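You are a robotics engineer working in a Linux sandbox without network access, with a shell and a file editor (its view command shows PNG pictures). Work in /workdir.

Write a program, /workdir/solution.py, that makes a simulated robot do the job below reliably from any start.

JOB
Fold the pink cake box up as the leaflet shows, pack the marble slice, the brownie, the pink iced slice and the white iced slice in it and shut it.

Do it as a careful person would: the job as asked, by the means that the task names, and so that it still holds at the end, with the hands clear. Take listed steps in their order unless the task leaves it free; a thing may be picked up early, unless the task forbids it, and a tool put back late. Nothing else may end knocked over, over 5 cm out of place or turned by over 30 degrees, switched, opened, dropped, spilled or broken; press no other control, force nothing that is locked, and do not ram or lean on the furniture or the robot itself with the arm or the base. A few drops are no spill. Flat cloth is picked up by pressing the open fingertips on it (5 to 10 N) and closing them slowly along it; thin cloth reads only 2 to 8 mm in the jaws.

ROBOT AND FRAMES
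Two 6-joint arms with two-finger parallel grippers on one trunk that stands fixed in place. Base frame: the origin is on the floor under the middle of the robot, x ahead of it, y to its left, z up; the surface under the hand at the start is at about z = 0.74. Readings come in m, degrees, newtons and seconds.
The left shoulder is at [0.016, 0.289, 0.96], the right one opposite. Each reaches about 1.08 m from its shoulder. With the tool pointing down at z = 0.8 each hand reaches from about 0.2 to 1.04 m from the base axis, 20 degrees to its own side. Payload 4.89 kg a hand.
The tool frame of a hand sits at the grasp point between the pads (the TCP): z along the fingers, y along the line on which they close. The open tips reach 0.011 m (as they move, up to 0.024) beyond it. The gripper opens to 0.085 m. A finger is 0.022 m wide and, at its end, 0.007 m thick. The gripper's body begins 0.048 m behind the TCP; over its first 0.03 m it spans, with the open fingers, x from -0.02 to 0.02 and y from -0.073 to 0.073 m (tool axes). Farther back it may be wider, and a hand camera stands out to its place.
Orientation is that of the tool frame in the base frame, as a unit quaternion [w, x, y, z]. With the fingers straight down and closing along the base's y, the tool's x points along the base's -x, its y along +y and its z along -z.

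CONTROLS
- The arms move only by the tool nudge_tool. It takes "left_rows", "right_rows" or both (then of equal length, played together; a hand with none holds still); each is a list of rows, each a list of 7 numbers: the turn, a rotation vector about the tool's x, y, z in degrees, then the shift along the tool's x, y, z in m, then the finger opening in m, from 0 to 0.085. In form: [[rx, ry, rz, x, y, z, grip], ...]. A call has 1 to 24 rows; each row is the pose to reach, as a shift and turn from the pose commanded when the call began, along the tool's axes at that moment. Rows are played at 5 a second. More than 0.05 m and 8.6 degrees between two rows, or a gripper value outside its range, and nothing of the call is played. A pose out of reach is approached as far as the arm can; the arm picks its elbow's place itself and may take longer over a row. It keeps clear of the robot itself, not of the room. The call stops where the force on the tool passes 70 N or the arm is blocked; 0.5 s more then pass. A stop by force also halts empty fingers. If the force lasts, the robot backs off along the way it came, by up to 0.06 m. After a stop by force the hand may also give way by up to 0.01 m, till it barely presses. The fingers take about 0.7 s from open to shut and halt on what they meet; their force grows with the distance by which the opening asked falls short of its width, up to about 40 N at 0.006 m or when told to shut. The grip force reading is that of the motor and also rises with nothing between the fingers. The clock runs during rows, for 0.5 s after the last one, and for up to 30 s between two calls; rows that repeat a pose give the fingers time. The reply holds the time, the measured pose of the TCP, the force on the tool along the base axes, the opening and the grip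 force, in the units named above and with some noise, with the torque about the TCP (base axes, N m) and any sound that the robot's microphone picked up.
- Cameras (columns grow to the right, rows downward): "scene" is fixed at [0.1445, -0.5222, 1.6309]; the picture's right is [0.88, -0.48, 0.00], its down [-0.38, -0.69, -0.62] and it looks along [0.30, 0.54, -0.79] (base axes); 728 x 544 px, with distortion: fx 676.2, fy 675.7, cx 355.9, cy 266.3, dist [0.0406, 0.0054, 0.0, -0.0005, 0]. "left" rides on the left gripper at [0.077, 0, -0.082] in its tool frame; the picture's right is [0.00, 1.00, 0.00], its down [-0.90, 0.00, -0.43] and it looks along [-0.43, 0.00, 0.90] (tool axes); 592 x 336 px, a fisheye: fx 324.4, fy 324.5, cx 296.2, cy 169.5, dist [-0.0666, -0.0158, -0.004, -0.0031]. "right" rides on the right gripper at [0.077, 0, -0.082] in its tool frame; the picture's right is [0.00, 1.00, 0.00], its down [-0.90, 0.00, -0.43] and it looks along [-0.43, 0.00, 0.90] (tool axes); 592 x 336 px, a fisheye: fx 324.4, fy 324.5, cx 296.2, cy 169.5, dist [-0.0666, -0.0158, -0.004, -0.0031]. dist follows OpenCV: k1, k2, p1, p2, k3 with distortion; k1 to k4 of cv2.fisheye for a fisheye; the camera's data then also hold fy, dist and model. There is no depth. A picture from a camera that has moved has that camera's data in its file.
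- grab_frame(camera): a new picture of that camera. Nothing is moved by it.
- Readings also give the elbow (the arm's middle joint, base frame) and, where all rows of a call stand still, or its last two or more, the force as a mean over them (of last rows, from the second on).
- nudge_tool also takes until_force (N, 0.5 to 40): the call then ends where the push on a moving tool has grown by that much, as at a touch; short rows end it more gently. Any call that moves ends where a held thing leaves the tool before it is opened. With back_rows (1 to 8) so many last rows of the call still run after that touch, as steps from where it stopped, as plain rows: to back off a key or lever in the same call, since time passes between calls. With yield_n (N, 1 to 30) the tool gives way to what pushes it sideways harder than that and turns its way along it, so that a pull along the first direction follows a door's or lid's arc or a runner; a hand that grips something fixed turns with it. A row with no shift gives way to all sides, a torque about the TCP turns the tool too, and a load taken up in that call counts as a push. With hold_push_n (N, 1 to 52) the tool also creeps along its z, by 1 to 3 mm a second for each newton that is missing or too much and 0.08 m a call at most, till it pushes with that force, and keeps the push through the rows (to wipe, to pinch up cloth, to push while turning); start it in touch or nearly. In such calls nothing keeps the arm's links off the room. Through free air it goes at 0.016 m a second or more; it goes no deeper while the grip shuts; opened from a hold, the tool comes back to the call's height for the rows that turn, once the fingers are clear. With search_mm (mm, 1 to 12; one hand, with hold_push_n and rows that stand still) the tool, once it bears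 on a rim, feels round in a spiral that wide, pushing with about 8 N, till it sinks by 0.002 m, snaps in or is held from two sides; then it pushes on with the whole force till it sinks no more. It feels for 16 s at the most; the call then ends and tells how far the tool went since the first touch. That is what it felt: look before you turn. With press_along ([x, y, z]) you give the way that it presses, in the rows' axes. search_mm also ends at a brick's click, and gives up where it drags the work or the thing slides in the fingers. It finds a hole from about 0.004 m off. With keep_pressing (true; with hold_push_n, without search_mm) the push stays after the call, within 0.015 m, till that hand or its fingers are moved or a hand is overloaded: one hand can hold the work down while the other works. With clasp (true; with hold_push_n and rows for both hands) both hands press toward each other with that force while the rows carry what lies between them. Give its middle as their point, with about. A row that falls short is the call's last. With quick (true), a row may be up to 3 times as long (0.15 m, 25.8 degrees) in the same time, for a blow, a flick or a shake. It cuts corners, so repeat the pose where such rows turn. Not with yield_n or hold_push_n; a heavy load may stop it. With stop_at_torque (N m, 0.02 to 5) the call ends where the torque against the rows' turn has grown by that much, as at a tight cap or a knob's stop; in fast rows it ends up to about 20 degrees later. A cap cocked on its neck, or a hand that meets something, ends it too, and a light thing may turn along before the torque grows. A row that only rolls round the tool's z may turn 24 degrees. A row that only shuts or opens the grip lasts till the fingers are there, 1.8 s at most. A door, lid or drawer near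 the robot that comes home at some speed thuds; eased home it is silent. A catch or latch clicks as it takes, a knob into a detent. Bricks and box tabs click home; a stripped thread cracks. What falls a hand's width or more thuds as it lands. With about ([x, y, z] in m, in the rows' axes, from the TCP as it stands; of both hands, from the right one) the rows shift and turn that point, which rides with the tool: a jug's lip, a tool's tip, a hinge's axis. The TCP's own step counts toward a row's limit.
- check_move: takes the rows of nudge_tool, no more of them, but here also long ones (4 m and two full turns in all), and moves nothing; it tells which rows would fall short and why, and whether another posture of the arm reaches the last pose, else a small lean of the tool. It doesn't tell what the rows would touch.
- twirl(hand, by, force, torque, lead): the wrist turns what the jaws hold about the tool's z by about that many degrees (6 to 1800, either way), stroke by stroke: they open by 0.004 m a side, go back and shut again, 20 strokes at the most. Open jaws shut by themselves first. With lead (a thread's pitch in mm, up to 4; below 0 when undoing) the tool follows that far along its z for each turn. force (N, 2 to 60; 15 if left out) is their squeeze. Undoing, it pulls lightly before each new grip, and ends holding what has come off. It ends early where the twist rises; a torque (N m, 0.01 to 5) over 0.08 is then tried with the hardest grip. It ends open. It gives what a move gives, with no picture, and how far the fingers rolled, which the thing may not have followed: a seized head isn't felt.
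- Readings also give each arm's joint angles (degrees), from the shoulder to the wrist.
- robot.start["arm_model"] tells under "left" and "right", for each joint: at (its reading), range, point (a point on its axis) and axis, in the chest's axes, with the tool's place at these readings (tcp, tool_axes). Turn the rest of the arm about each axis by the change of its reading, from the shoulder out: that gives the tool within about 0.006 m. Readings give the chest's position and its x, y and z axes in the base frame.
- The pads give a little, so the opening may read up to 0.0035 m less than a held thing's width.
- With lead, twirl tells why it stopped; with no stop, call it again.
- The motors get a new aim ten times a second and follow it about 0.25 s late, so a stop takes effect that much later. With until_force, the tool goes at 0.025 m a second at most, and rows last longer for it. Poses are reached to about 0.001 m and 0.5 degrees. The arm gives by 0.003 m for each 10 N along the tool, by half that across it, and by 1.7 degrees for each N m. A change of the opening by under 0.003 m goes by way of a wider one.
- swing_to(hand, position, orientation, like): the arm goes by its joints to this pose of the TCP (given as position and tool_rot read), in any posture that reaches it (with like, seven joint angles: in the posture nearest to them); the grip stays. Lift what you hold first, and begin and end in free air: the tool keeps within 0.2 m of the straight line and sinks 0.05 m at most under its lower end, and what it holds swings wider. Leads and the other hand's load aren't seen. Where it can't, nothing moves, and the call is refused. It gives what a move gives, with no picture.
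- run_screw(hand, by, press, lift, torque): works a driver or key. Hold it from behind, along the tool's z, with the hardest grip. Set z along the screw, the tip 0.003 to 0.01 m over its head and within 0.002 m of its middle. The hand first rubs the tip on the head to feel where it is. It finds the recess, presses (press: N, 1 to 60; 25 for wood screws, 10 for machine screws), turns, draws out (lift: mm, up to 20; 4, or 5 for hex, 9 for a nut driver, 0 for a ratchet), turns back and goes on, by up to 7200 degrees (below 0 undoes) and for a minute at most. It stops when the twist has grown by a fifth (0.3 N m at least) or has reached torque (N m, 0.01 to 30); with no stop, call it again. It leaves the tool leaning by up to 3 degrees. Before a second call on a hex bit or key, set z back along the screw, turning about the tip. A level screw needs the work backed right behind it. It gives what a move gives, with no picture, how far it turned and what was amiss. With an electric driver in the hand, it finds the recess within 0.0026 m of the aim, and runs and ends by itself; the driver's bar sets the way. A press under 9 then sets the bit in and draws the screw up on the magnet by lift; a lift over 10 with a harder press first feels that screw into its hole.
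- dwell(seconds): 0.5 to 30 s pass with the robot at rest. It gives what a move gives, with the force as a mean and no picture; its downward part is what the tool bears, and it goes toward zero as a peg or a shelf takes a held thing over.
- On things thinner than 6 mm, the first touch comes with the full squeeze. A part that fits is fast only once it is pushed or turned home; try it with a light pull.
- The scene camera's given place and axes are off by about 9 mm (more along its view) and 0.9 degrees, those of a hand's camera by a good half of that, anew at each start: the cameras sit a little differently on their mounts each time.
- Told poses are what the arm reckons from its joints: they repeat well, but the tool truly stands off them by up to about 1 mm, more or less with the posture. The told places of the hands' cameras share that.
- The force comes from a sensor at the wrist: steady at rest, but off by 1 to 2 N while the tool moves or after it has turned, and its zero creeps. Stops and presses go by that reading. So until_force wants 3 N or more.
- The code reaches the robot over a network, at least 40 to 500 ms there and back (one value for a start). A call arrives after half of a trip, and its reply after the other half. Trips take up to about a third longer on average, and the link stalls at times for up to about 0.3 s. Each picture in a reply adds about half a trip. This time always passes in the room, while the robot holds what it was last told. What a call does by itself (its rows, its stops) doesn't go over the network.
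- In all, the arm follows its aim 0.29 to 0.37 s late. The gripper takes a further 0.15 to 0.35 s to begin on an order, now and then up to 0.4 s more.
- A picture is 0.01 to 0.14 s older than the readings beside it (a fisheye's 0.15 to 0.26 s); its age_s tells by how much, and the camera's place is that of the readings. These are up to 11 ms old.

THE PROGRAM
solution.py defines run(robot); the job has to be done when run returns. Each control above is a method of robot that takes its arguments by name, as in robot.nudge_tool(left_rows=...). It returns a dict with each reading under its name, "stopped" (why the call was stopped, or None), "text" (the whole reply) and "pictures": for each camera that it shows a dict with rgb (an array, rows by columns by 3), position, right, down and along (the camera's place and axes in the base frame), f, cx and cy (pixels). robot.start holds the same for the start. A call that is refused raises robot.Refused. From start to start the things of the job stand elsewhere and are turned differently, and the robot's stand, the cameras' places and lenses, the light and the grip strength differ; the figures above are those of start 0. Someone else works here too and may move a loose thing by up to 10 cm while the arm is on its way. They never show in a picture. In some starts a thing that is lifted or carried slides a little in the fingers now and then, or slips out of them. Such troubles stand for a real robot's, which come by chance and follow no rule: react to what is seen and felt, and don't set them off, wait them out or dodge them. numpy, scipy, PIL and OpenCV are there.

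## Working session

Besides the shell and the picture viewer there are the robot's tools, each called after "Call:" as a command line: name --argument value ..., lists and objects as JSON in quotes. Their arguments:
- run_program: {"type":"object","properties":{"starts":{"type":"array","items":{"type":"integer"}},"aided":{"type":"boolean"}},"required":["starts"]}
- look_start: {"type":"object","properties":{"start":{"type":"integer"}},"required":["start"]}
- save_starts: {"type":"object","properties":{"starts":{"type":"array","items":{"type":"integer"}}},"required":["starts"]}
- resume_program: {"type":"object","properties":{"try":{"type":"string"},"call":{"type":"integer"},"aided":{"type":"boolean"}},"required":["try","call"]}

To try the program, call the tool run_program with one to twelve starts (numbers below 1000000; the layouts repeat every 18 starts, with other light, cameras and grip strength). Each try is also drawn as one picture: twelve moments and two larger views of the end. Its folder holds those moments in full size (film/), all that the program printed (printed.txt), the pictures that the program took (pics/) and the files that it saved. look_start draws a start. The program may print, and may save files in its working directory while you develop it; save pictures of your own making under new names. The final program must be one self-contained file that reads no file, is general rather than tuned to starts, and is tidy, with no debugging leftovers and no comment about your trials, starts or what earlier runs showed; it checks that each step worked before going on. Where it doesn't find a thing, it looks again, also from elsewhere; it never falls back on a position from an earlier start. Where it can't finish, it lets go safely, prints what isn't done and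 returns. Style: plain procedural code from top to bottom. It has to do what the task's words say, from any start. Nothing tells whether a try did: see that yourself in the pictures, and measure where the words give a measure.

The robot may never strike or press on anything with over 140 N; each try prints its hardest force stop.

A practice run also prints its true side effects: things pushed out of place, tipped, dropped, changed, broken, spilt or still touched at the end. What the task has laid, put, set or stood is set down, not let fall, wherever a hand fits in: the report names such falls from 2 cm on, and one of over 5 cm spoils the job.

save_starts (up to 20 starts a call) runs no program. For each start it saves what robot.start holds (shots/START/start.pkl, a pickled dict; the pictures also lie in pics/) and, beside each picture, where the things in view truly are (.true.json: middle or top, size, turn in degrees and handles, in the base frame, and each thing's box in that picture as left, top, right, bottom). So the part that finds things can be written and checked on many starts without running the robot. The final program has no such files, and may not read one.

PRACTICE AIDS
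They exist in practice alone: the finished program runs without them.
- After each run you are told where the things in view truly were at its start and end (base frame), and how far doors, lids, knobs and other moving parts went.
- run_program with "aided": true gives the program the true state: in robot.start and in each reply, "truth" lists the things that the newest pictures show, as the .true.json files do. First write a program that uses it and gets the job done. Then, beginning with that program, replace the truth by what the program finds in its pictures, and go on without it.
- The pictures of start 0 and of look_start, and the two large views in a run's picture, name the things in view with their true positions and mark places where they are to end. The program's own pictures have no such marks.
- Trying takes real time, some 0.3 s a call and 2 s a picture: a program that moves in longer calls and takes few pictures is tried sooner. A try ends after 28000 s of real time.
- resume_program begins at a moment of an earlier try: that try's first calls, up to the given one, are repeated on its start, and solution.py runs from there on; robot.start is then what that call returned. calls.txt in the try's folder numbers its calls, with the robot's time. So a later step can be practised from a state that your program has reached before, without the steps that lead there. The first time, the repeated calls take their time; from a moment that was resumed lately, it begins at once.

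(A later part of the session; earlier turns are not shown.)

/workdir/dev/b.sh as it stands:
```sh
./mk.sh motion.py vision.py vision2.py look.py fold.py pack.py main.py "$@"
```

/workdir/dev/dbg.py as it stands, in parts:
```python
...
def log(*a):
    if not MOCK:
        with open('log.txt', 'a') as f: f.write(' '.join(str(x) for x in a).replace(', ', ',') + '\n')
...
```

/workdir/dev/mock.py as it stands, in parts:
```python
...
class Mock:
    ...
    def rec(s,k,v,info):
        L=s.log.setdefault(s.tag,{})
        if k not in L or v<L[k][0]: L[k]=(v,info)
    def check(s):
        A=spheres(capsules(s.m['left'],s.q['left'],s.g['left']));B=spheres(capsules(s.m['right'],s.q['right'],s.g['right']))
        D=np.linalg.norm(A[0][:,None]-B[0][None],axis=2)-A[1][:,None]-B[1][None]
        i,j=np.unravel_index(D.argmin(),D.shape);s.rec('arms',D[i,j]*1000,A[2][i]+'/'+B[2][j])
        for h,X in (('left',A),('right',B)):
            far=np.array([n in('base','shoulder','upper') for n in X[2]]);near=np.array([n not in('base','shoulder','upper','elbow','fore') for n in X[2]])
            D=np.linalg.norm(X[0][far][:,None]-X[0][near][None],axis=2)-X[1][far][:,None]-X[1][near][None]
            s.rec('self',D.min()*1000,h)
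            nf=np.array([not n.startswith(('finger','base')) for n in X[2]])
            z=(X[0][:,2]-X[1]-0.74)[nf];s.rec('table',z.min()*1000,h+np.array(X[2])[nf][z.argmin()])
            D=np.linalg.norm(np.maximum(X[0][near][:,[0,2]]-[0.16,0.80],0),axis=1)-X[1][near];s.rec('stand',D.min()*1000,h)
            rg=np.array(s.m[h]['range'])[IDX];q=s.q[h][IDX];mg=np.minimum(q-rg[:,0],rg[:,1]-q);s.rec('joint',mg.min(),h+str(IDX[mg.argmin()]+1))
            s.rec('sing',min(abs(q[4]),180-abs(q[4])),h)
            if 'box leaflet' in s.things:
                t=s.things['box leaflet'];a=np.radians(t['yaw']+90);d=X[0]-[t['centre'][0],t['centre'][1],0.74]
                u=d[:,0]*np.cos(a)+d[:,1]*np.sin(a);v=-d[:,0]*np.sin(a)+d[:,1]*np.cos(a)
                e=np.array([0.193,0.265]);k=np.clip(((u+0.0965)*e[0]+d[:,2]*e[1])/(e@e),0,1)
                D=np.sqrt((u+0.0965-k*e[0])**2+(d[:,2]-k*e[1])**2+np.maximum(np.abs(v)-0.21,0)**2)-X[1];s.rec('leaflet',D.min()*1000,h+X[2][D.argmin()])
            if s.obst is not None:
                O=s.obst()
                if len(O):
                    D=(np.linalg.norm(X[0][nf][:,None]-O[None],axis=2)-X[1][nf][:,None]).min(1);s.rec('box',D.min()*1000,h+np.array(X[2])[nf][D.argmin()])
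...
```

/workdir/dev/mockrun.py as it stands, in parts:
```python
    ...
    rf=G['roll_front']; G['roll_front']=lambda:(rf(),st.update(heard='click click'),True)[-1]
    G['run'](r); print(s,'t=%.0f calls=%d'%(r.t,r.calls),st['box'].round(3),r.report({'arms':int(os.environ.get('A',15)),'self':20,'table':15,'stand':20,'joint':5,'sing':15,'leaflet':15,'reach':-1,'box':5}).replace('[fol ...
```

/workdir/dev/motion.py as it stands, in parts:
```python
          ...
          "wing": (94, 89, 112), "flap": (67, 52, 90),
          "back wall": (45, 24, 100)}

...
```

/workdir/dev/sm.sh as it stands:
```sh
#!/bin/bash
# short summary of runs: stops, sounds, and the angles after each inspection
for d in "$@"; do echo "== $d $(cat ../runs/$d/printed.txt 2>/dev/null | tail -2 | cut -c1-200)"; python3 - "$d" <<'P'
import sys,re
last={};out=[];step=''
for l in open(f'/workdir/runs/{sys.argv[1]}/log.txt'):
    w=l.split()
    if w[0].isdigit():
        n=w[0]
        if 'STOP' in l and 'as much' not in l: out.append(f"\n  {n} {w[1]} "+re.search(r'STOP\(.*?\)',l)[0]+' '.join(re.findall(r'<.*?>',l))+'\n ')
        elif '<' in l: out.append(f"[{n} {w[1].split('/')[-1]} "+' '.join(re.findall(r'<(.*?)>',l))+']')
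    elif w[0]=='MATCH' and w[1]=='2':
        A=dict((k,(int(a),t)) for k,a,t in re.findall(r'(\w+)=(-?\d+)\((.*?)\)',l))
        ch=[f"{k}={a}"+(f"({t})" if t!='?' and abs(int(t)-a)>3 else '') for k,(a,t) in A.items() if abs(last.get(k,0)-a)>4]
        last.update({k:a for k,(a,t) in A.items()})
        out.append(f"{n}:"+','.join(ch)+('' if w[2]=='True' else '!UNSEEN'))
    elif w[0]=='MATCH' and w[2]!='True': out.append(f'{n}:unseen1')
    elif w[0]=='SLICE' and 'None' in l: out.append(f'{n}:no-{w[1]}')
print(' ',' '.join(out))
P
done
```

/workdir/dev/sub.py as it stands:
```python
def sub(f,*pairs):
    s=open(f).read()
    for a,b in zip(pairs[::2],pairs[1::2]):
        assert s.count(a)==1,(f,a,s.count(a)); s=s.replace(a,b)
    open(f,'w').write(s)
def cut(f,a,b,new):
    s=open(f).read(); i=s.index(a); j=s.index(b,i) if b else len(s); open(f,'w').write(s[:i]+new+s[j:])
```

Call:
run_program --starts '[29,30,31,32,33,34,35]' --aided true

```text
start 29: the program ran to its end; ended at 389 s after 222 calls; force stops 0; side effects: none; picture: runs/056_start29/film.png
truly, at the start (base frame, m): pink cake box middle [0.389, 0.154, 0.741], turned -95.0 degrees; marble slice middle [0.345, -0.174, 0.755], turned -33.0 degrees; pink cake box inside top [0.391, 0.154, 0.742], turned -95.0 degrees; brownie middle [0.416, -0.219, 0.755], turned -33.0 degrees; pink iced slice middle [0.469, -0.135, 0.755], turned -33.0 degrees; white iced slice middle [0.399, -0.089, 0.755], turned -33.0 degrees; pink cake box left lid wing middle [0.58, 0.248, 0.741], turned to 0.0 degrees (shut 90.0, open 0.0); pink cake box lid middle [0.566, 0.137, 0.741], turned to 0.0 degrees (shut 90.0, open 0.0); pink cake box lid flap middle [0.649, 0.129, 0.741], turned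 to -0.0 degrees (shut 90.0, open 0.0); pink cake box back wall middle [0.48, 0.145, 0.741], turned to -0.0 degrees (shut 90.0, open 0.0); pink cake box left back ear middle [0.491, 0.266, 0.741], turned to 0.0 degrees (shut 90.0, open 0.0); box leaflet middle [0.868, 0.215, 0.873], turned -91.0 degrees; pink cake box right lid wing middle [0.559, 0.025, 0.741], turned to 0.0 degrees (shut 90.0, open 0.0); pink cake box left side middle [0.401, 0.275, 0.741], turned to -0.0 degrees (shut 90.0, open 0.0); pink cake box right back ear middle [0.467, 0.024, 0.741], turned to 0.0 degrees (shut 90.0, open 0.0); pink cake box right side middle [0.378, 0.032, 0.741], turned to -0.0 degrees (shut 90.0, open 0.0)
truly, at the end (base frame, m): pink cake box middle [0.43, 0.176, 0.775], turned -90.0 degrees; marble slice middle [0.345, -0.174, 0.755], turned -33.0 degrees; pink cake box inside top [0.431, 0.176, 0.775], turned -90.0 degrees; brownie middle [0.416, -0.219, 0.755], turned -33.0 degrees; pink iced slice middle [0.469, -0.135, 0.755], turned -33.0 degrees; white iced slice middle [0.399, -0.089, 0.755], turned -33.0 degrees; pink cake box left side middle [0.444, 0.272, 0.797], turned to 89.1 degrees (shut 90.0, open 0.0); pink cake box left front ear middle [0.391, 0.243, 0.83], turned to 89.6 degrees (shut 90.0, open 0.0); pink cake box wall top middle [0.404, 0.176, 0.853], turned to 84.1 degrees (shut 90.0, open 0.0); pink cake box left back ear middle [0.497, 0.244, 0.764], turned to 88.7 degrees (shut 90.0, open 0.0); pink cake box inner wall middle [0.393, 0.176, 0.829], turned to 95.1 degrees (shut 90.0, open 0.0); pink cake box front wall middle [0.389, 0.176, 0.832], turned to 89.5 degrees (shut 90.0, open 0.0); pink cake box left lid wing middle [0.601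, 0.268, 0.761], turned to 92.4 degrees (shut 90.0, open 0.0); pink cake box back wall middle [0.511, 0.176, 0.742], turned to 33.0 degrees (shut 90.0, open 0.0); pink cake box lid middle [0.598, 0.176, 0.742], turned to -1.5 degrees (shut 90.0, open 0.0); pink cake box right back ear middle [0.498, 0.107, 0.764], turned to 87.5 degrees (shut 90.0, open 0.0)
truly, parts that move: pink cake box left lid wing turns from 90 (shut) to 0 (open) degrees: 0 at the start, -0.1 to 157.6 on the way, 92.4 at the end; pink cake box lid turns from 90 (shut) to 0 (open) degrees: 0 at the start, -1.5 to 11 on the way, -1.5 at the end; pink cake box lid flap turns from 90 (shut) to 0 (open) degrees: -0 at the start, -0.1 to 0.2 on the way, -0.1 at the end; pink cake box back wall turns from 90 (shut) to 0 (open) degrees: -0 at the start, -2.4 to 39.1 on the way, 33 at the end; pink cake box left back ear turns from 90 (shut) to 0 (open) degrees: 0 at the start, -9.5 to 156.5 on the way, 88.7 at the end; pink cake box right lid wing turns from 90 (shut) to 0 (open) degrees: 0 at the start, 0 to 0.1 on the way, 0.1 at the end; pink cake box left side turns from 90 (shut) to 0 (open) degrees: -0 at the start, -0 to 141.9 on the way, 89.1 at the end; pink cake box right back ear turns from 90 (shut) to 0 (open) degrees: 0 at the start, -8.5 to 154.7 on the way, 87.5 at the end
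Stopped: the box could not be taken hold of. Not done: fold the box, pack the slices, shut the box.

start 30: the program ran to its end; ended at 576 s after 335 calls; force stops 0; side effects: none; picture: runs/056_start30/film.png
truly, at the start (base frame, m): pink cake box middle [0.431, 0.223, 0.741], turned -107.0 degrees; marble slice middle [0.477, -0.259, 0.755], turned 88.0 degrees; pink cake box inside top [0.432, 0.223, 0.742], turned -107.0 degrees; brownie middle [0.479, -0.175, 0.755], turned 88.0 degrees; pink iced slice middle [0.379, -0.172, 0.755], turned 88.0 degrees; white iced slice middle [0.377, -0.256, 0.755], turned 88.0 degrees; pink cake box lid flap middle [0.681, 0.149, 0.741], turned to -0.0 degrees (shut 90.0, open 0.0); pink cake box lid middle [0.601, 0.173, 0.741], turned to 0.0 degrees (shut 90.0, open 0.0); pink cake box right lid wing middle [0.573, 0.064, 0.741], turned to 0.0 degrees (shut 90.0, open 0.0); pink cake box back wall middle [0.518, 0.198, 0.741], turned to -0.0 degrees (shut 90.0, open 0.0); pink cake box left lid wing middle [0.637, 0.279, 0.741], turned to 0.0 degrees (shut 90.0, open 0.0); box leaflet middle [0.9, 0.174, 0.873], turned -92.0 degrees; pink cake box right back ear middle [0.483, 0.081, 0.741], turned to 0.0 degrees (shut 90.0, open 0.0); pink cake box left back ear middle [0.552, 0.314, 0.741], turned to 0.0 degrees (shut 90.0, open 0.0); pink cake box right side middle [0.396, 0.106, 0.741], turned to -0.0 degrees (shut 90.0, open 0.0); churn bridge middle [0.581, -0.715, 0.793], turned -90.0 degrees
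truly, at the end (base frame, m): pink cake box right lid wing middle [0.421, 0.049, 0.773], turned to 94.1 degrees (shut 90.0, open 0.0); pink cake box left lid wing middle [0.423, 0.231, 0.773], turned to 92.7 degrees (shut 90.0, open 0.0); pink cake box lid middle [0.426, 0.14, 0.793], turned to 92.2 degrees (shut 90.0, open 0.0); pink cake box right side middle [0.419, 0.043, 0.767], turned to 89.4 degrees (shut 90.0, open 0.0); pink cake box left side middle [0.421, 0.236, 0.767], turned to 89.4 degrees (shut 90.0, open 0.0); pink cake box back wall middle [0.486, 0.139, 0.767], turned to 87.7 degrees (shut 90.0, open 0.0); pink cake box wall top middle [0.357, 0.14, 0.793], turned to 84.0 degrees (shut 90.0, open 0.0); pink cake box lid flap middle [0.364, 0.14, 0.771], turned to 87.6 degrees (shut 90.0, open 0.0); pink cake box inner wall middle [0.36, 0.14, 0.768], turned to 95.2 degrees (shut 90.0, open 0.0); pink cake box front wall middle [0.355, 0.14, 0.767], turned to 89.5 degrees (shut 90.0, open 0.0); cake finger tray middle [0.428, -0.215, 0.745], turned 88.0 degrees
truly, parts that move: pink cake box lid flap turns from 90 (shut) to 0 (open) degrees: -0 at the start, -0.3 to 124.2 on the way, 87.6 at the end; pink cake box lid turns from 90 (shut) to 0 (open) degrees: 0 at the start, -0.9 to 92.6 on the way, 92.2 at the end; pink cake box right lid wing turns from 90 (shut) to 0 (open) degrees: 0 at the start, 0 to 161.9 on the way, 94.1 at the end; pink cake box back wall turns from 90 (shut) to 0 (open) degrees: -0 at the start, -2.4 to 87.7 on the way, 87.7 at the end; pink cake box left lid wing turns from 90 (shut) to 0 (open) degrees: 0 at the start, 0 to 159.3 on the way, 92.7 at the end; pink cake box right back ear turns from 90 (shut) to 0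 (open) degrees: 0 at the start, -7.1 to 154.7 on the way, 89.5 at the end; pink cake box left back ear turns from 90 (shut) to 0 (open) degrees: 0 at the start, -10 to 156.6 on the way, 89.5 at the end; pink cake box right side turns from 90 (shut) to 0 (open) degrees: -0 at the start, -0 to 141.1 on the way, 89.4 at the end

start 31: the program ran to its end; ended at 535 s after 282 calls; force stops 0; side effects: none; picture: runs/056_start31/film.png
truly, at the start (base frame, m): pink cake box middle [0.45, 0.186, 0.741], turned -93.0 degrees; marble slice middle [0.475, -0.18, 0.755], turned -12.0 degrees; pink cake box inside top [0.451, 0.185, 0.742], turned -93.0 degrees; brownie middle [0.558, -0.197, 0.755], turned -12.0 degrees; pink iced slice middle [0.578, -0.099, 0.755], turned -12.0 degrees; white iced slice middle [0.496, -0.082, 0.755], turned -12.0 degrees; pink cake box lid flap middle [0.71, 0.172, 0.741], turned to -0.0 degrees (shut 90.0, open 0.0); pink cake box lid middle [0.628, 0.176, 0.741], turned to -0.0 degrees (shut 90.0, open 0.0); pink cake box left lid wing middle [0.637, 0.288, 0.741], turned to 0.0 degrees (shut 90.0, open 0.0); pink cake box back wall middle [0.541, 0.181, 0.741], turned to -0.0 degrees (shut 90.0, open 0.0); pink cake box right lid wing middle [0.625, 0.064, 0.741], turned to 0.0 degrees (shut 90.0, open 0.0); pink cake box left back ear middle [0.546, 0.302, 0.741], turned to 0.0 degrees (shut 90.0, open 0.0); cake finger tray middle [0.527, -0.14, 0.745], turned -12.0 degrees; pink cake box right back ear middle [0.533, 0.059, 0.741], turned to 0.0 degrees (shut 90.0, open 0.0); box leaflet middle [0.961, 0.283, 0.873], turned -89.0 degrees; pink cake box left side middle [0.457, 0.307, 0.741], turned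 to -0.0 degrees (shut 90.0, open 0.0)
truly, at the end (base frame, m): pink cake box middle [0.476, 0.099, 0.741], turned -112.0 degrees; marble slice middle [0.502, 0.158, 0.753], turned -112.0 degrees; pink cake box inside top [0.477, 0.098, 0.742], turned -112.0 degrees; brownie middle [0.487, 0.118, 0.753], turned -111.0 degrees; pink iced slice middle [0.578, -0.1, 0.755], turned -12.0 degrees; white iced slice middle [0.496, -0.083, 0.755], turned -12.0 degrees; pink cake box right lid wing middle [0.602, -0.064, 0.774], turned to 57.3 degrees (shut 90.0, open 0.0); cake finger tray middle [0.527, -0.14, 0.745], turned -12.0 degrees; pink cake box right back ear middle [0.508, 0.011, 0.767], turned to 88.3 degrees (shut 90.0, open 0.0); pink cake box lid flap middle [0.7, 0.008, 0.787], turned to 68.8 degrees (shut 90.0, open 0.0); pink cake box lid middle [0.639, 0.032, 0.757], turned to -1.0 degrees (shut 90.0, open 0.0); pink cake box right side middle [0.44, 0.009, 0.767], turned to 89.1 degrees (shut 90.0, open 0.0); pink cake box back wall middle [0.56, 0.065, 0.745], turned to 8.7 degrees (shut 90.0, open 0.0); pink cake box left lid wing middle [0.674, 0.117, 0.777], turned to 92.9 degrees (shut 90.0, open 0.0); pink cake box left back ear middle [0.56, 0.139, 0.767], turned to 88.9 degrees (shut 90.0, open 0.0); pink cake box wall top middle [0.418, 0.122, 0.793], turned to 85.0 degrees (shut 90.0, open 0.0)
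truly, parts that move: pink cake box lid flap turns from 90 (shut) to 0 (open) degrees: -0 at the start, -0.2 to 123.1 on the way, 68.8 at the end; pink cake box lid turns from 90 (shut) to 0 (open) degrees: -0 at the start, -2.8 to 11.2 on the way, -1 at the end; pink cake box left lid wing turns from 90 (shut) to 0 (open) degrees: 0 at the start, 0 to 158.5 on the way, 92.9 at the end; pink cake box back wall turns from 90 (shut) to 0 (open) degrees: -0 at the start, -2.3 to 39.6 on the way, 8.7 at the end; pink cake box right lid wing turns from 90 (shut) to 0 (open) degrees: 0 at the start, 0 to 163.3 on the way, 57.3 at the end; pink cake box left back ear turns from 90 (shut) to 0 (open) degrees: 0 at the start, -9.8 to 156.4 on the way, 88.9 at the end; pink cake box right back ear turns from 90 (shut) to 0 (open) degrees: 0 at the start, -6.2 to 154.6 on the way, 88.3 at the end; pink cake box left side turns from 90 (shut) to 0 (open) degrees: -0 at the start, -0 to 142.5 on the way, 89.1 at the end
Stopped: the pink iced slice is not in the box. Not done: pack the slices, shut the box.

start 32: the program ran to its end; ended at 542 s after 303 calls; force stops 0; side effects: none; picture: runs/056_start32/film.png
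truly, at the start (base frame, m): pink cake box middle [0.436, 0.069, 0.741], turned -73.0 degrees; marble slice middle [0.497, -0.209, 0.755], turned 166.0 degrees; pink cake box inside top [0.438, 0.07, 0.742], turned -73.0 degrees; brownie middle [0.416, -0.189, 0.755], turned 166.0 degrees; pink iced slice middle [0.391, -0.286, 0.755], turned 166.0 degrees; white iced slice middle [0.473, -0.306, 0.755], turned 166.0 degrees; pink cake box lid middle [0.607, 0.12, 0.741], turned to 0.0 degrees (shut 90.0, open 0.0); pink cake box back wall middle [0.523, 0.095, 0.741], turned to -0.0 degrees (shut 90.0, open 0.0); pink cake box lid flap middle [0.686, 0.143, 0.741], turned to -0.0 degrees (shut 90.0, open 0.0); pink cake box left lid wing middle [0.578, 0.228, 0.741], turned to 0.0 degrees (shut 90.0, open 0.0); pink cake box right lid wing middle [0.642, 0.013, 0.741], turned to 0.0 degrees (shut 90.0, open 0.0); pink cake box left back ear middle [0.488, 0.211, 0.741], turned to 0.0 degrees (shut 90.0, open 0.0); pink cake box right back ear middle [0.557, -0.022, 0.741], turned to 0.0 degrees (shut 90.0, open 0.0); pink cake box left side middle [0.402, 0.186, 0.741], turned to -0.0 degrees (shut 90.0, open 0.0); cake finger tray middle [0.444, -0.247, 0.745], turned 166.0 degrees; pink cake box right side middle [0.471, -0.048, 0.741], turned to -0.0 degrees (shut 90.0, open 0.0)
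truly, at the end (base frame, m): pink cake box middle [0.42, 0.14, 0.741], turned -91.0 degrees; pink cake box right lid wing middle [0.421, 0.049, 0.775], turned to 93.1 degrees (shut 90.0, open 0.0); pink cake box left lid wing middle [0.423, 0.231, 0.775], turned to 93.3 degrees (shut 90.0, open 0.0); pink cake box lid middle [0.426, 0.14, 0.794], turned to 91.2 degrees (shut 90.0, open 0.0); pink cake box right side middle [0.419, 0.044, 0.767], turned to 89.4 degrees (shut 90.0, open 0.0); pink cake box left side middle [0.421, 0.236, 0.767], turned to 89.4 degrees (shut 90.0, open 0.0); pink cake box back wall middle [0.486, 0.139, 0.767], turned to 87.6 degrees (shut 90.0, open 0.0); pink cake box wall top middle [0.357, 0.141, 0.793], turned to 85.4 degrees (shut 90.0, open 0.0); pink cake box lid flap middle [0.364, 0.141, 0.773], turned to 88.5 degrees (shut 90.0, open 0.0); pink cake box inner wall middle [0.36, 0.141, 0.768], turned to 93.8 degrees (shut 90.0, open 0.0); pink cake box front wall middle [0.355, 0.141, 0.767], turned to 89.5 degrees (shut 90.0, open 0.0); cake finger tray middle [0.444, -0.247, 0.745], turned 166.0 degrees
truly, parts that move: pink cake box lid turns from 90 (shut) to 0 (open) degrees: 0 at the start, -0.9 to 92.5 on the way, 91.2 at the end; pink cake box back wall turns from 90 (shut) to 0 (open) degrees: -0 at the start, -2.4 to 87.6 on the way, 87.6 at the end; pink cake box lid flap turns from 90 (shut) to 0 (open) degrees: -0 at the start, -0.2 to 126.7 on the way, 88.5 at the end; pink cake box left lid wing turns from 90 (shut) to 0 (open) degrees: 0 at the start, 0 to 160.5 on the way, 93.3 at the end; pink cake box right lid wing turns from 90 (shut) to 0 (open) degrees: 0 at the start, 0 to 160.3 on the way, 93.1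 at the end; pink cake box left back ear turns from 90 (shut) to 0 (open) degrees: 0 at the start, -10.6 to 156.4 on the way, 89.5 at the end; pink cake box right back ear turns from 90 (shut) to 0 (open) degrees: 0 at the start, -8.3 to 157.9 on the way, 89.5 at the end; pink cake box left side turns from 90 (shut) to 0 (open) degrees: -0 at the start, -0 to 142.7 on the way, 89.4 at the end

start 33: the program ran to its end; ended at 645 s after 307 calls; force stops 0; side effects: none; picture: runs/056_start33/film.png
truly, at the start (base frame, m): pink cake box middle [0.398, 0.171, 0.741], turned -89.0 degrees; marble slice middle [0.46, -0.084, 0.755], turned 171.0 degrees; pink cake box inside top [0.399, 0.171, 0.742], turned -89.0 degrees; brownie middle [0.377, -0.071, 0.755], turned 171.0 degrees; pink iced slice middle [0.361, -0.17, 0.755], turned 171.0 degrees; white iced slice middle [0.444, -0.183, 0.755], turned 171.0 degrees; pink cake box left lid wing middle [0.578, 0.286, 0.741], turned to 0.0 degrees (shut 90.0, open 0.0); pink cake box lid middle [0.576, 0.173, 0.741], turned to -0.0 degrees (shut 90.0, open 0.0); pink cake box left back ear middle [0.487, 0.294, 0.741], turned to 0.0 degrees (shut 90.0, open 0.0); pink cake box lid flap middle [0.659, 0.174, 0.741], turned to -0.0 degrees (shut 90.0, open 0.0); pink cake box back wall middle [0.489, 0.172, 0.741], turned to -0.0 degrees (shut 90.0, open 0.0); pink cake box left side middle [0.397, 0.293, 0.741], turned to -0.0 degrees (shut 90.0, open 0.0); pink cake box right lid wing middle [0.581, 0.061, 0.741], turned to 0.0 degrees (shut 90.0, open 0.0); pink cake box right back ear middle [0.49, 0.051, 0.741], turned to 0.0 degrees (shut 90.0, open 0.0); cake finger tray middle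 [0.411, -0.127, 0.745], turned 171.0 degrees; pink cake box left front ear middle [0.305, 0.292, 0.741], turned to -0.0 degrees (shut 90.0, open 0.0)
truly, at the end (base frame, m): pink cake box right lid wing middle [0.419, 0.102, 0.774], turned to 95.4 degrees (shut 90.0, open 0.0); pink cake box left lid wing middle [0.419, 0.284, 0.774], turned to 94.1 degrees (shut 90.0, open 0.0); pink cake box lid middle [0.423, 0.193, 0.793], turned to 91.9 degrees (shut 90.0, open 0.0); pink cake box right side middle [0.417, 0.097, 0.767], turned to 89.4 degrees (shut 90.0, open 0.0); pink cake box left side middle [0.417, 0.289, 0.767], turned to 89.4 degrees (shut 90.0, open 0.0); pink cake box back wall middle [0.483, 0.193, 0.767], turned to 87.7 degrees (shut 90.0, open 0.0); pink cake box wall top middle [0.355, 0.193, 0.793], turned to 84.3 degrees (shut 90.0, open 0.0); pink cake box lid flap middle [0.361, 0.193, 0.772], turned to 87.9 degrees (shut 90.0, open 0.0); pink cake box inner wall middle [0.358, 0.193, 0.768], turned to 94.9 degrees (shut 90.0, open 0.0); pink cake box front wall middle [0.352, 0.193, 0.767], turned to 89.5 degrees (shut 90.0, open 0.0); cake finger tray middle [0.411, -0.127, 0.745], turned 171.0 degrees
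truly, parts that move: pink cake box left lid wing turns from 90 (shut) to 0 (open) degrees: 0 at the start, 0 to 160.8 on the way, 94.1 at the end; pink cake box lid turns from 90 (shut) to 0 (open) degrees: -0 at the start, -1.3 to 92.4 on the way, 91.9 at the end; pink cake box left back ear turns from 90 (shut) to 0 (open) degrees: 0 at the start, -9.1 to 155 on the way, 89.5 at the end; pink cake box lid flap turns from 90 (shut) to 0 (open) degrees: -0 at the start, -0.1 to 123.9 on the way, 87.9 at the end; pink cake box back wall turns from 90 (shut) to 0 (open) degrees: -0 at the start, -2.4 to 87.7 on the way, 87.7 at the end; pink cake box left side turns from 90 (shut) to 0 (open) degrees: -0 at the start, -0 to 142.2 on the way, 89.4 at the end; pink cake box right lid wing turns from 90 (shut) to 0 (open) degrees: 0 at the start, 0 to 163 on the way, 95.4 at the end; pink cake box right back ear turns from 90 (shut) to 0 (open) degrees: 0 at the start, -7.6 to 157.8 on the way, 89.5 at the end

start 34: the program ran to its end; ended at 387 s after 228 calls; force stops 0; side effects: none; picture: runs/056_start34/film.png
truly, at the start (base frame, m): pink cake box middle [0.357, 0.141, 0.741], turned -58.0 degrees; marble slice middle [0.343, -0.175, 0.755], turned -115.0 degrees; pink cake box inside top [0.358, 0.142, 0.742], turned -58.0 degrees; brownie middle [0.307, -0.251, 0.755], turned -115.0 degrees; pink iced slice middle [0.397, -0.294, 0.755], turned -115.0 degrees; white iced slice middle [0.433, -0.218, 0.755], turned -115.0 degrees; pink cake box right lid wing middle [0.57, 0.141, 0.741], turned to 0.0 degrees (shut 90.0, open 0.0); pink cake box right back ear middle [0.497, 0.085, 0.741], turned to 0.0 degrees (shut 90.0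, open 0.0); pink cake box lid middle [0.508, 0.234, 0.741], turned to -0.0 degrees (shut 90.0, open 0.0); cake finger tray middle [0.37, -0.234, 0.745], turned -115.0 degrees; pink cake box back wall middle [0.434, 0.189, 0.741], turned to -0.0 degrees (shut 90.0, open 0.0); pink cake box right side middle [0.42, 0.037, 0.741], turned to -0.0 degrees (shut 90.0, open 0.0); pink cake box lid flap middle [0.579, 0.278, 0.741], turned to -0.0 degrees (shut 90.0, open 0.0); box leaflet middle [0.851, 0.223, 0.873], turned -92.0 degrees; pink cake box left lid wing middle [0.452, 0.332, 0.741], turned to 0.0 degrees (shut 90.0, open 0.0); pink cake box right front ear middle [0.342, -0.01, 0.741], turned to -0.0 degrees (shut 90.0, open 0.0)
truly, at the end (base frame, m): pink cake box middle [0.431, 0.141, 0.775], turned -90.0 degrees; marble slice middle [0.343, -0.175, 0.755], turned -115.0 degrees; pink cake box inside top [0.432, 0.141, 0.775], turned -90.0 degrees; brownie middle [0.307, -0.251, 0.755], turned -115.0 degrees; pink iced slice middle [0.397, -0.294, 0.755], turned -115.0 degrees; white iced slice middle [0.433, -0.218, 0.755], turned -115.0 degrees; pink cake box lid flap middle [0.681, 0.14, 0.741], turned to -0.1 degrees (shut 90.0, open 0.0); pink cake box lid middle [0.599, 0.14, 0.742], turned to -1.6 degrees (shut 90.0, open 0.0); pink cake box left lid wing middle [0.602, 0.231, 0.761], turned to 94.5 degrees (shut 90.0, open 0.0); box leaflet middle [0.875, 0.219, 0.873], turned -88.0 degrees; pink cake box right lid wing middle [0.602, 0.028, 0.742], turned to 0.2 degrees (shut 90.0, open 0.0); pink cake box back wall middle [0.512, 0.141, 0.742], turned to 33.0 degrees (shut 90.0, open 0.0); pink cake box right back ear middle [0.498, 0.072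, 0.764], turned to 87.8 degrees (shut 90.0, open 0.0); pink cake box left back ear middle [0.498, 0.209, 0.764], turned to 89.0 degrees (shut 90.0, open 0.0); pink cake box wall top middle [0.405, 0.141, 0.852], turned to 84.6 degrees (shut 90.0, open 0.0); pink cake box right side middle [0.444, 0.044, 0.797], turned to 89.1 degrees (shut 90.0, open 0.0)
truly, parts that move: pink cake box right lid wing turns from 90 (shut) to 0 (open) degrees: 0 at the start, 0 to 0.2 on the way, 0.2 at the end; pink cake box right back ear turns from 90 (shut) to 0 (open) degrees: 0 at the start, -6.9 to 157.1 on the way, 87.8 at the end; pink cake box lid turns from 90 (shut) to 0 (open) degrees: -0 at the start, -1.6 to 10.9 on the way, -1.6 at the end; pink cake box back wall turns from 90 (shut) to 0 (open) degrees: -0 at the start, -2.4 to 38.1 on the way, 33 at the end; pink cake box right side turns from 90 (shut) to 0 (open) degrees: -0 at the start, -0 to 141.1 on the way, 89.1 at the end; pink cake box lid flap turns from 90 (shut) to 0 (open) degrees: -0 at the start, -0.2 to 0.3 on the way, -0.1 at the end; pink cake box left lid wing turns from 90 (shut) to 0 (open) degrees: 0 at the start, 0 to 161.2 on the way, 94.5 at the end; pink cake box right front ear turns from 90 (shut) to 0 (open) degrees: -0 at the start, -7 to 150 on the way, 89.6 at the end
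Stopped: the box is out of sight. Not done: fold the box, pack the slices, shut the box.

start 35: the program ran to its end; ended at 605 s after 312 calls; force stops 0; side effects: none; picture: runs/056_start35/film.png
truly, at the start (base frame, m): pink cake box middle [0.43, 0.182, 0.741], turned -115.0 degrees; marble slice middle [0.378, -0.184, 0.755], turned -33.0 degrees; pink cake box inside top [0.431, 0.181, 0.742], turned -115.0 degrees; brownie middle [0.449, -0.23, 0.755], turned -33.0 degrees; pink iced slice middle [0.504, -0.147, 0.755], turned -33.0 degrees; white iced slice middle [0.433, -0.101, 0.755], turned -33.0 degrees; pink cake box back wall middle [0.512, 0.143, 0.741], turned to -0.0 degrees (shut 90.0, open 0.0); pink cake box left back ear middle [0.563, 0.254, 0.741], turned to 0.0 degrees (shut 90.0, open 0.0); pink cake box lid middle [0.591, 0.106, 0.741], turned to 0.0 degrees (shut 90.0, open 0.0); pink cake box left lid wing middle [0.641, 0.206, 0.741], turned to 0.0 degrees (shut 90.0, open 0.0); pink cake box left side middle [0.482, 0.292, 0.741], turned to -0.0 degrees (shut 90.0, open 0.0); pink cake box right back ear middle [0.459, 0.033, 0.741], turned to 0.0 degrees (shut 90.0, open 0.0); pink cake box lid flap middle [0.666, 0.071, 0.741], turned to -0.0 degrees (shut 90.0, open 0.0); pink cake box right lid wing middle [0.546, 0.003, 0.741], turned to 0.0 degrees (shut 90.0, open 0.0); pink cake box front wall middle [0.348, 0.22, 0.741], turned to -0.0 degrees (shut 90.0, open 0.0); pink cake box right side middle [0.378, 0.071, 0.741], turned to -0.0 degrees (shut 90.0, open 0.0)
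truly, at the end (base frame, m): pink cake box right lid wing middle [0.421, 0.076, 0.773], turned to 94.4 degrees (shut 90.0, open 0.0); pink cake box lid middle [0.424, 0.167, 0.793], turned to 92.4 degrees (shut 90.0, open 0.0); pink cake box left lid wing middle [0.42, 0.258, 0.773], turned to 93.7 degrees (shut 90.0, open 0.0); pink cake box right side middle [0.418, 0.071, 0.767], turned to 89.7 degrees (shut 90.0, open 0.0); pink cake box left side middle [0.418, 0.263, 0.767], turned to 89.4 degrees (shut 90.0, open 0.0); pink cake box back wall middle [0.484, 0.167, 0.767], turned to 87.7 degrees (shut 90.0, open 0.0); pink cake box wall top middle [0.356, 0.167, 0.793], turned to 85.2 degrees (shut 90.0, open 0.0); pink cake box lid flap middle [0.362, 0.167, 0.771], turned to 87.4 degrees (shut 90.0, open 0.0); pink cake box inner wall middle [0.359, 0.167, 0.768], turned to 94.0 degrees (shut 90.0, open 0.0); pink cake box front wall middle [0.353, 0.167, 0.767], turned to 89.5 degrees (shut 90.0, open 0.0); cake finger tray middle [0.441, -0.166, 0.745], turned -33.0 degrees
truly, parts that move: pink cake box back wall turns from 90 (shut) to 0 (open) degrees: -0 at the start, -2.4 to 87.7 on the way, 87.7 at the end; pink cake box left back ear turns from 90 (shut) to 0 (open) degrees: 0 at the start, -9.8 to 157.8 on the way, 89.5 at the end; pink cake box lid turns from 90 (shut) to 0 (open) degrees: 0 at the start, -1 to 92.6 on the way, 92.4 at the end; pink cake box left lid wing turns from 90 (shut) to 0 (open) degrees: 0 at the start, -0.1 to 160.7 on the way, 93.7 at the end; pink cake box left side turns from 90 (shut) to 0 (open) degrees: -0 at the start, -0 to 142.5 on the way, 89.4 at the end; pink cake box right back ear turns from 90 (shut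) to 0 (open) degrees: 0 at the start, -7 to 155.9 on the way, 89.5 at the end; pink cake box lid flap turns from 90 (shut) to 0 (open) degrees: -0 at the start, -0.1 to 124.4 on the way, 87.4 at the end; pink cake box right lid wing turns from 90 (shut) to 0 (open) degrees: 0 at the start, 0 to 161.8 on the way, 94.4 at the end
```

```bash
cd /workdir/dev; ./sm.sh $(ls ../runs | grep ^056) | grep -v -E 'roll_front STOP|^ *$'
```

```text
== 056_start29 Stopped: the box could not be taken hold of. Not done: fold the box, pack the slices, shut the box.
  31: 40: 59:ls=83 77:rs=84 93:lfe=81,lbe=92 109:rfe=78,rbe=91 [141 latch_front heard: click,click] 146:fw=89,wt=90,iw=90,ls=90,lfe=90,lbe=103(89),rs=90,rfe=90 162:bw=38(-2) 174:lw=91 182:bw=32 191: [195 release the left wrist leant on something,up to 5 N] [196 inspect the left wrist leant on something,up to 9 N] 199:bw=17(33) 207:bw=11(33) 213:bw=-2(33),lw=82(92) 219:
== 056_start30 
  31: 40: 49: 67:ls=84 85:rs=84 101:lfe=81,lbe=99(90) 117:rfe=79,rbe=93(88) 
  [150 press_down heard: click,click] 156:fw=89,wt=90,iw=90,ls=90,lfe=90,rs=90,rfe=90 165: 181:bw=39(-2) 193:lw=93 205:rw=96 219:flap=69 240:no-brownie 
  250 pack/pick_slice STOP(row 4 : the held thing left the tool; the commande)
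  275 pack/pick_slice STOP(row 4 : the held thing left the tool; the commande)
  314: 335:bw=86,lid=93,flap=87
== 056_start31 Stopped: the pink iced slice is not in the box. Not done: pack the slices, shut the box.
  31: 40: 58:ls=85 76:rs=84 92:lfe=81,lbe=105(90) 108:rfe=80,rbe=112(89) [139 press_down heard: click,click] 145:fw=89,wt=90,iw=90,ls=90,lfe=90,rs=90,rfe=90 154: 170:bw=39(-2) 182:lw=94 194:rw=97 208:flap=69
== 056_start32 
  31: 40: 58:ls=85 76:rs=84 92:lfe=79,lbe=96(89) 108:rfe=80,rbe=105(90) 
  [141 latch_front heard: click,click] 146:fw=89,wt=90,iw=90,lfe=90,rs=90,rfe=90 155: 171:bw=38(-2) 183:lw=95 195:rw=94 209:flap=71 282: 303:bw=86,lid=92,flap=87
== 056_start33 
  31: 40: 58:ls=84 76:rs=85 92:lfe=80,lbe=97(90) 108:lbe=105(90),rfe=80,rbe=118(91) 
  [142 latch_front heard: click,click] 147:fw=89,wt=90,iw=90,ls=90,lfe=90,rfe=90 156: 172:bw=39(-2) 184:lw=95 196:rw=97 210:flap=70 286: 307:bw=86,lid=93,flap=87
== 056_start34 Stopped: the box is out of sight. Not done: fold the box, pack the slices, shut the box.
  31: 40: 49: 58: 76:ls=83 94:rs=83 110:lfe=79,lbe=97(90) 126:lbe=103(90),rfe=80,rbe=93(88) 
  [158 press_down heard: click,click] 164:fw=89,wt=90,iw=90,ls=90,lfe=90,rs=90,rfe=90 180:bw=38(-2) 192:lw=94 200:bw=32 209: [212 pinch the left wrist leant on something,up to 13 N] [214 inspect the left wrist leant on something,up to 6 N] [215 inspect the left wrist leant on something,up to 6 N] 217:!UNSEEN [218 inspect the left wrist leant on something,up to 6 N] 221:!UNSEEN 225:!UNSEEN
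== 056_start35 
  31: 40: 58:ls=84 76:rs=84 92:lfe=81,lbe=95(90) 108:rfe=79,rbe=108(89) 
  [141 latch_front heard: click,click] 146:fw=89,wt=90,iw=90,ls=90,lfe=90,rfe=90 155: 171:bw=39(-2) 183:lw=95 195:rw=96 209:flap=69 291: 312:bw=86,lid=93,flap=87
```

```bash
cd /workdir; cat > dev/lg.sh <<'E'
#!/bin/bash
# lg.sh RUN from to [width]
awk -v a=$2 -v b=$3 '$1+0>0{n=$1+0} n>=a&&n<=b' /workdir/runs/$1/log.txt | grep -v -E ' pic (left|right) \|$|SAVED' | sed -E 's/ (fw|wt|iw|ls|rs|lfe|rfe|lbe|rbe)=-?[0-9]+(\([^)]*\))?//g' | cut -c1-${4:-170}
E
chmod +x dev/lg.sh; dev/lg.sh 056_start29 162 196; echo; dev/lg.sh 056_start34 190 201
```

```text
   MATCH 2 True [527,527] [0.4318,0.1779,-1.4881] true at [1.2,-1.8] bw=38(-2)
163 take/pinch t292 R[207.4,-106.6,114.3] g45.1 Fr[4,0,-2] | bw=39
   MATCH 1 True [275,275] [0.4322,0.1784,-1.6134] true at [0.9,-2.3] 
165 take/pinch t295 R[172.5,-49.8,86.1] g1.9 Fr[4,-1,-2] | lid=-0
166 fold_wing/push_over t298 L[188.2,134.1,55.1] g0.0 Fr[4,-1,-2] |
167 fold_wing/push_over t304 L[159.1,69.1,92.2] g0.0 Fr[4,-1,-2] | box=[1,-2,2]/-1/t0 bw=38 lw=158 lid=1
168 fold_wing/push_over t309 Fr[4,-1,-2] |
169 fold_wing/push_over t312 L[135.8,143.0,121.7] g0.0 Fl[3,1,0] Fr[4,-1,-2] | box=[1,-2,1]/0/t0 bw=39 lw=92 lid=-0
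170 fold_wing/release t315 R[207.3,-107.2,113.8] g44.9 Fr[3,0,-2] |
171 inspect t318 L[49.1,99.9,249.7] g84.8 R[50.3,-100.7,250.5] g84.8 |
172 inspect t319 |
   MATCH 2 True [538,537] [0.4318,0.1782,-1.6321] true at [1.3,-2.2] bw=38(39) lw=91(92)
175 take/pinch t322 L[239.6,2.1,220.2] g44.9 |
   MATCH 1 True [265,265] [0.4323,0.1771,-1.5145] true at [0.7,-1.1] 
177 take/pinch t326 L[188.5,-0.7,92.5] g0.0 | box=[-65,-4,13]/-0/t10 bw=35 lid=-1
178 pinch/release t328 L[245.1,-0.2,138.0] g45.6 | box=[-67,-4,1]/-0/t0 bw=33
179 take/inspect t332 L[46.9,100.6,246.1] g85.2 R[50.1,-100.7,250.0] g84.8 |
180 take/inspect t333 |
   MATCH 2 True [123,559] [0.3644,0.1781,-1.6767] true at [0.6,-2.1] bw=32(33) lw=91(92)
183 carry_box/pinch t336 R[-62.6,-30.2,94.1] g44.9 |
   MATCH 1 True [289,289] [0.3645,0.1785,-1.7327] true at [0.5,-2.5] 
185 carry_box/pinch t339 R[-62.2,-29.7,22.1] g6.5/26N |
186 bring_to_place/carry_box t341 R[-62.7,-30.2,22.1] g6.5/27N | box=[0,-2,1]/0/t0
187 carry_box/release t344 R[-62.9,-30.4,94.1] g45.6 |
188 bring_to_place/inspect t346 L[49.6,100.0,248.9] g85.2 R[49.6,-100.4,250.4] g85.2 |
189 bring_to_place/inspect t347 |
   MATCH 2 True [552,552] [0.4186,0.1775,0.0211] true at [1.4,-1.5] bw=32(33) lw=93(92)
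192 take/pinch t350 L[245.5,5.8,225.8] g45.1 |
   MATCH 1 True [260,260] [0.4182,0.1768,0.0564] true at [1.7,-0.8] 
194 take/pinch t354 L[207.5,-2.6,77.0] g0.0 | box=[11,-1,35]/-0/t32
195 pinch/release t356 L[266.1,-0.9,121.7] g44.9 <the left wrist leant on something,up to 5 N> |
196 take/inspect t358 L[258.5,-0.2,186.0] g44.9 R[50.5,-100.2,249.7] g85.2 <the left wrist leant on something,up to 9 N> |

190 inspect t336 |
   MATCH 2 True [555,555] [0.4237,0.1394,1.1546] true at [0.3,0.6] bw=37(38) lw=94(94)
193 take/pinch t340 L[240.0,2.2,220.0] g44.8 |
   MATCH 1 True [261,261] [0.4237,0.1392,1.1418] true at [0.3,0.8] 
195 take/pinch t343 L[189.3,-0.4,92.3] g0.0 | box=[-65,0,12]/-0/t10 bw=35 lid=-1
196 pinch/release t346 L[245.4,-0.7,137.3] g45.5 | box=[-66,0,1]/-0/t0 bw=33
197 take/inspect t348 L[47.1,100.4,246.5] g85.1 R[50.3,-99.8,249.7] g84.7 Fr[-3,1,0] |
198 take/inspect t350 Fr[-3,2,0] |
   MATCH 2 True [162,594] [0.358,0.1373,1.0585] true at [-0.0,0.7] bw=32(33) lw=94(94)
201 carry_box/pinch t353 R[-61.4,-30.3,93.1] g44.8 |
```

```bash
cd /workdir; dev/lg.sh 056_start31 240 270 200
```

```text
240 pack/place_slice t474 R[3.0,21.6,49.2] g60.1/12N HELD[1,0,15] | brownie=[3,21,53]/0/t0
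241 place_slice/set_down t478 STOP(row 15 : the force on the tool changed by as much ) R[3.1,21.7,9.3] g60.1/11N HELD[0,0,15] | brownie=[3,22,13]/0/t0
242 place_slice/set_down t480 R[3.1,21.6,10.7] g65.6 | brownie=[3,21,13]/0/t0
243 pack/place_slice t482 R[2.9,21.4,90.4] g65.6 |
244 pack/lies_in_box t484 R[2.8,51.3,120.1] g85.1 |
245 pack/lies_in_box t485 |
   SLICE brownie 0.03 [0.421,0.215,0.0] err [0.2,4.7,0.0]
247 pack/hover_over t489 R[168.5,-279.2,75.4] g85.1 | brownie=[73,-76,13]/-16/t0 ms=[85,-35,13]/-16/t0 box=[64,-97,1]/-16/t0 bw=22 lid=-2 rw=74
248 pack/hover_over t490 |
   SLICE pink iced slice 0.04 [0.578,-0.099,78.5] err [0.4,0.5,0.5]
250 pack/hover_over t492 R[160.7,-287.3,75.3] g85.1 | brownie=[73,-80,13]/-18/t0 ms=[87,-39,13]/-19/t0 box=[63,-100,1]/-19/t0 bw=23 rw=73
251 pack/hover_over t493 |
   SLICE pink iced slice 0.04 [0.578,-0.099,79.5] err [0.4,0.4,1.5]
253 pack/pick_slice t495 R[160.8,-288.0,40.4] g80.1 | brownie=[72,-75,13]/-21/t0 ms=[88,-35,13]/-22/t0 box=[61,-95,1]/-22/t0 bw=10 lid=-3 rw=64
254 pack/pick_slice t497 STOP(row 5 : the force on the tool changed by as much a) R[160.8,-287.3,21.1] g80.3 | brownie=[71,-74,13]/-21/t0 ms=[87,-34,13]/-21/t0 box=[61,-93,1]/-22/t0 bw=9 rw=33 pis=[16
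255 pack/pick_slice t498 R[160.3,-287.3,58.0] g80.1 | ms=[87,-35,13]/-22/t0 box=[61,-94,1]/-22/t0 bw=12 rw=62
256 pack/hover_over t500 R[160.5,-287.5,75.2] g85.1 |
257 pack/hover_over t501 |
   SLICE pink iced slice 0.04 [0.578,-0.099,81.0] err [-0.2,0.7,3.0]
259 pack/pick_slice t503 R[160.3,-288.4,40.2] g80.7 | box=[60,-94,1]/-22/t0 bw=10 lid=-2 rw=61
260 pack/pick_slice t505 STOP(row 5 : the force on the tool changed by as much a) R[159.6,-287.9,21.4] g81.2 | brownie=[71,-73,13]/-21/t0 ms=[86,-33,13]/-22/t0 box=[60,-92,1]/-22/t0 bw=9 rw=32
261 pack/pick_slice t506 R[159.8,-288.4,58.7] g80.7 | ms=[86,-34,13]/-22/t0 box=[60,-93,1]/-22/t0 bw=11 rw=60 wis=[78,-272,15]/78/t0
262 pack/hover_over t508 R[159.6,-288.3,75.5] g85.1 |
263 pack/hover_over t509 |
   SLICE pink iced slice 0.04 [0.578,-0.1,77.5] err [0.4,0.5,-0.5]
265 pack/pick_slice t511 R[160.9,-288.8,40.7] g80.3 | bw=10
266 pack/pick_slice t513 STOP(row 5 : the force on the tool changed by as much a) R[161.0,-288.3,21.0] g80.3 | brownie=[70,-72,13]/-21/t0 ms=[85,-32,13]/-22/t0 box=[59,-91,1]/-22/t0 bw=8 rw=33
267 pack/pick_slice t514 R[160.6,-288.5,58.3] g80.3 | brownie=[70,-72,13]/-22/t0 box=[59,-92,1]/-22/t0 bw=10 rw=59
268 pack/hover_over t516 R[160.4,-288.5,75.8] g85.1 |
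269 pack/hover_over t517 |
   SLICE pink iced slice 0.04 [0.578,-0.099,78.5] err [-0.1,0.8,0.5]
```

View /workdir/runs/056_start31/film.png

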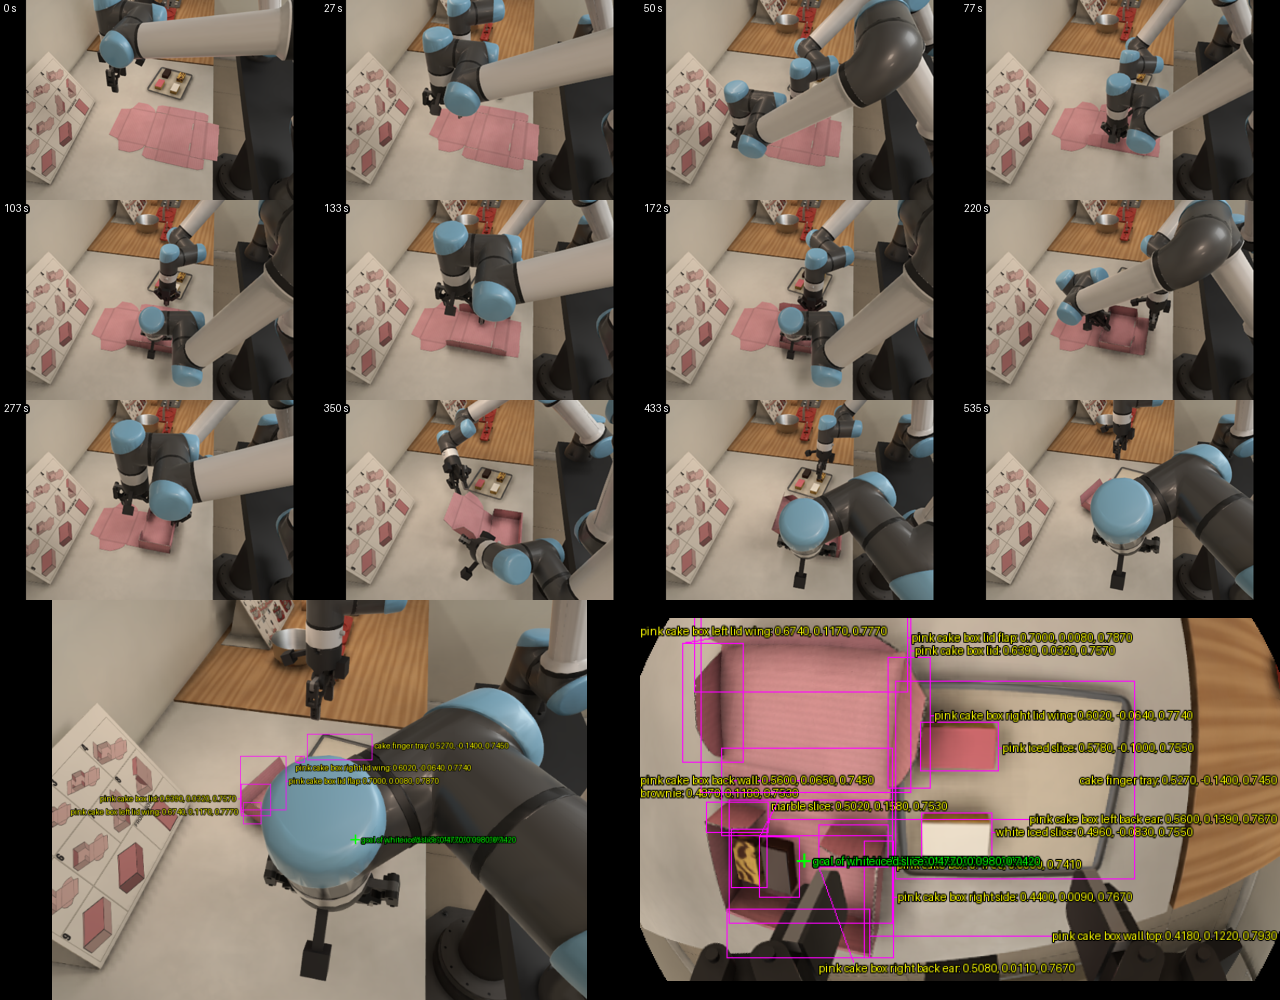

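```bash
cd /workdir/dev; python3 - <<'E'
from sub import *
sub('mock.py',"            s.rec('sing',","            s.rec('elbow',abs(q[2]),h)\n            s.rec('sing',")
sub('mockrun.py',"'joint':5,","'joint':5,'elbow':int(os.environ.get('E',30)),")
sub('motion.py','"back wall": (45, 24, 100)','"back wall": (38, 30, 100)')
E
cat > t11.py <<'E'
import mock,numpy as np
G={}; exec(open('/workdir/solution.py').read(),G); G['MOCK']=True; st=G['state']
def q(box,bw,slant,v,z=None,back=0.07,start=11):
    r=mock.Mock(start); G['begin'](r); st['box']=np.array(box); st['bend']['back wall']=bw
    G['go']('left',G['watching']('left'))
    p=G['backed'](G['gripping'](G['pinching']('left','lid',(0.218,v),slant),0.045),back)
    if z: p=G['raised'](p,z)
    G['go']('left',p); return r.q['left'].round().astype(int).tolist(), (G['in_box'](p[0]+p[1][:,2]*G['tip_reach'](0.045))*1000).round().tolist()
print('29 stuck',q([0.4323,0.1771,-1.5],38,0,0,0.22)); print('34 stuck',q([0.4237,0.1392,1.1],37,0,0,0.22,start=16)); print('23 ok',q([0.4252,0.1816,0],39,0,0,0.22,start=5)); print('35 ok',q([0.418,0.167,0],39,0,0,0.22,start=17))
for x in (0.42,0.40,0.38):
  for slant,v in ((0,0),(15,0.02),(25,0.02)):
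    print(x,slant,[q([x,y,0],36,slant,v,z)[0][3] for y in (0.14,0.23) for z in (None,0.22)])
E
./b.sh dbg.py; python3 t11.py
```

```text
FIRST  2 6 left [0.692 0.17  0.973] [-0.79  0.02 -0.62] [ 0.03  1.   -0.  ] [  8. 112.   0.   2. -66.  85. -86.]
29 stuck ([8, 112, 0, 2, -66, 85, -86], [242.0, -0.0, 220.0])
FIRST  2 6 left [0.686 0.144 0.973] [-0.8  -0.02 -0.6 ] [-0.02  1.    0.  ] [  9. 112.   0.   2. -66.  82. -83.]
34 stuck ([9, 112, 0, 2, -66, 82, -83], [245.0, -0.0, 220.0])
23 ok ([7, 64, 0, 17, 31, 84, -85], [240.0, 0.0, 220.0])
35 ok ([8, 63, 0, 19, 32, 84, -85], [240.0, 0.0, 220.0])
FIRST  2 6 left [0.685 0.14  0.973] [-0.81 -0.   -0.59] [-0.  1.  0.] [ 10. 112.   0.   2. -66.  82. -84.]
0.42 0 [14, 2, 31, 17]
0.42 15 [38, 28, 43, 34]
0.42 25 [48, 40, 50, 43]
0.4 0 [28, 12, 40, 30]
0.4 15 [46, 37, 50, 42]
0.4 25 [55, 48, 56, 50]
0.38 0 [38, 27, 47, 39]
0.38 15 [52, 45, 56, 49]
0.38 25 [60, 54, 62, 56]
```

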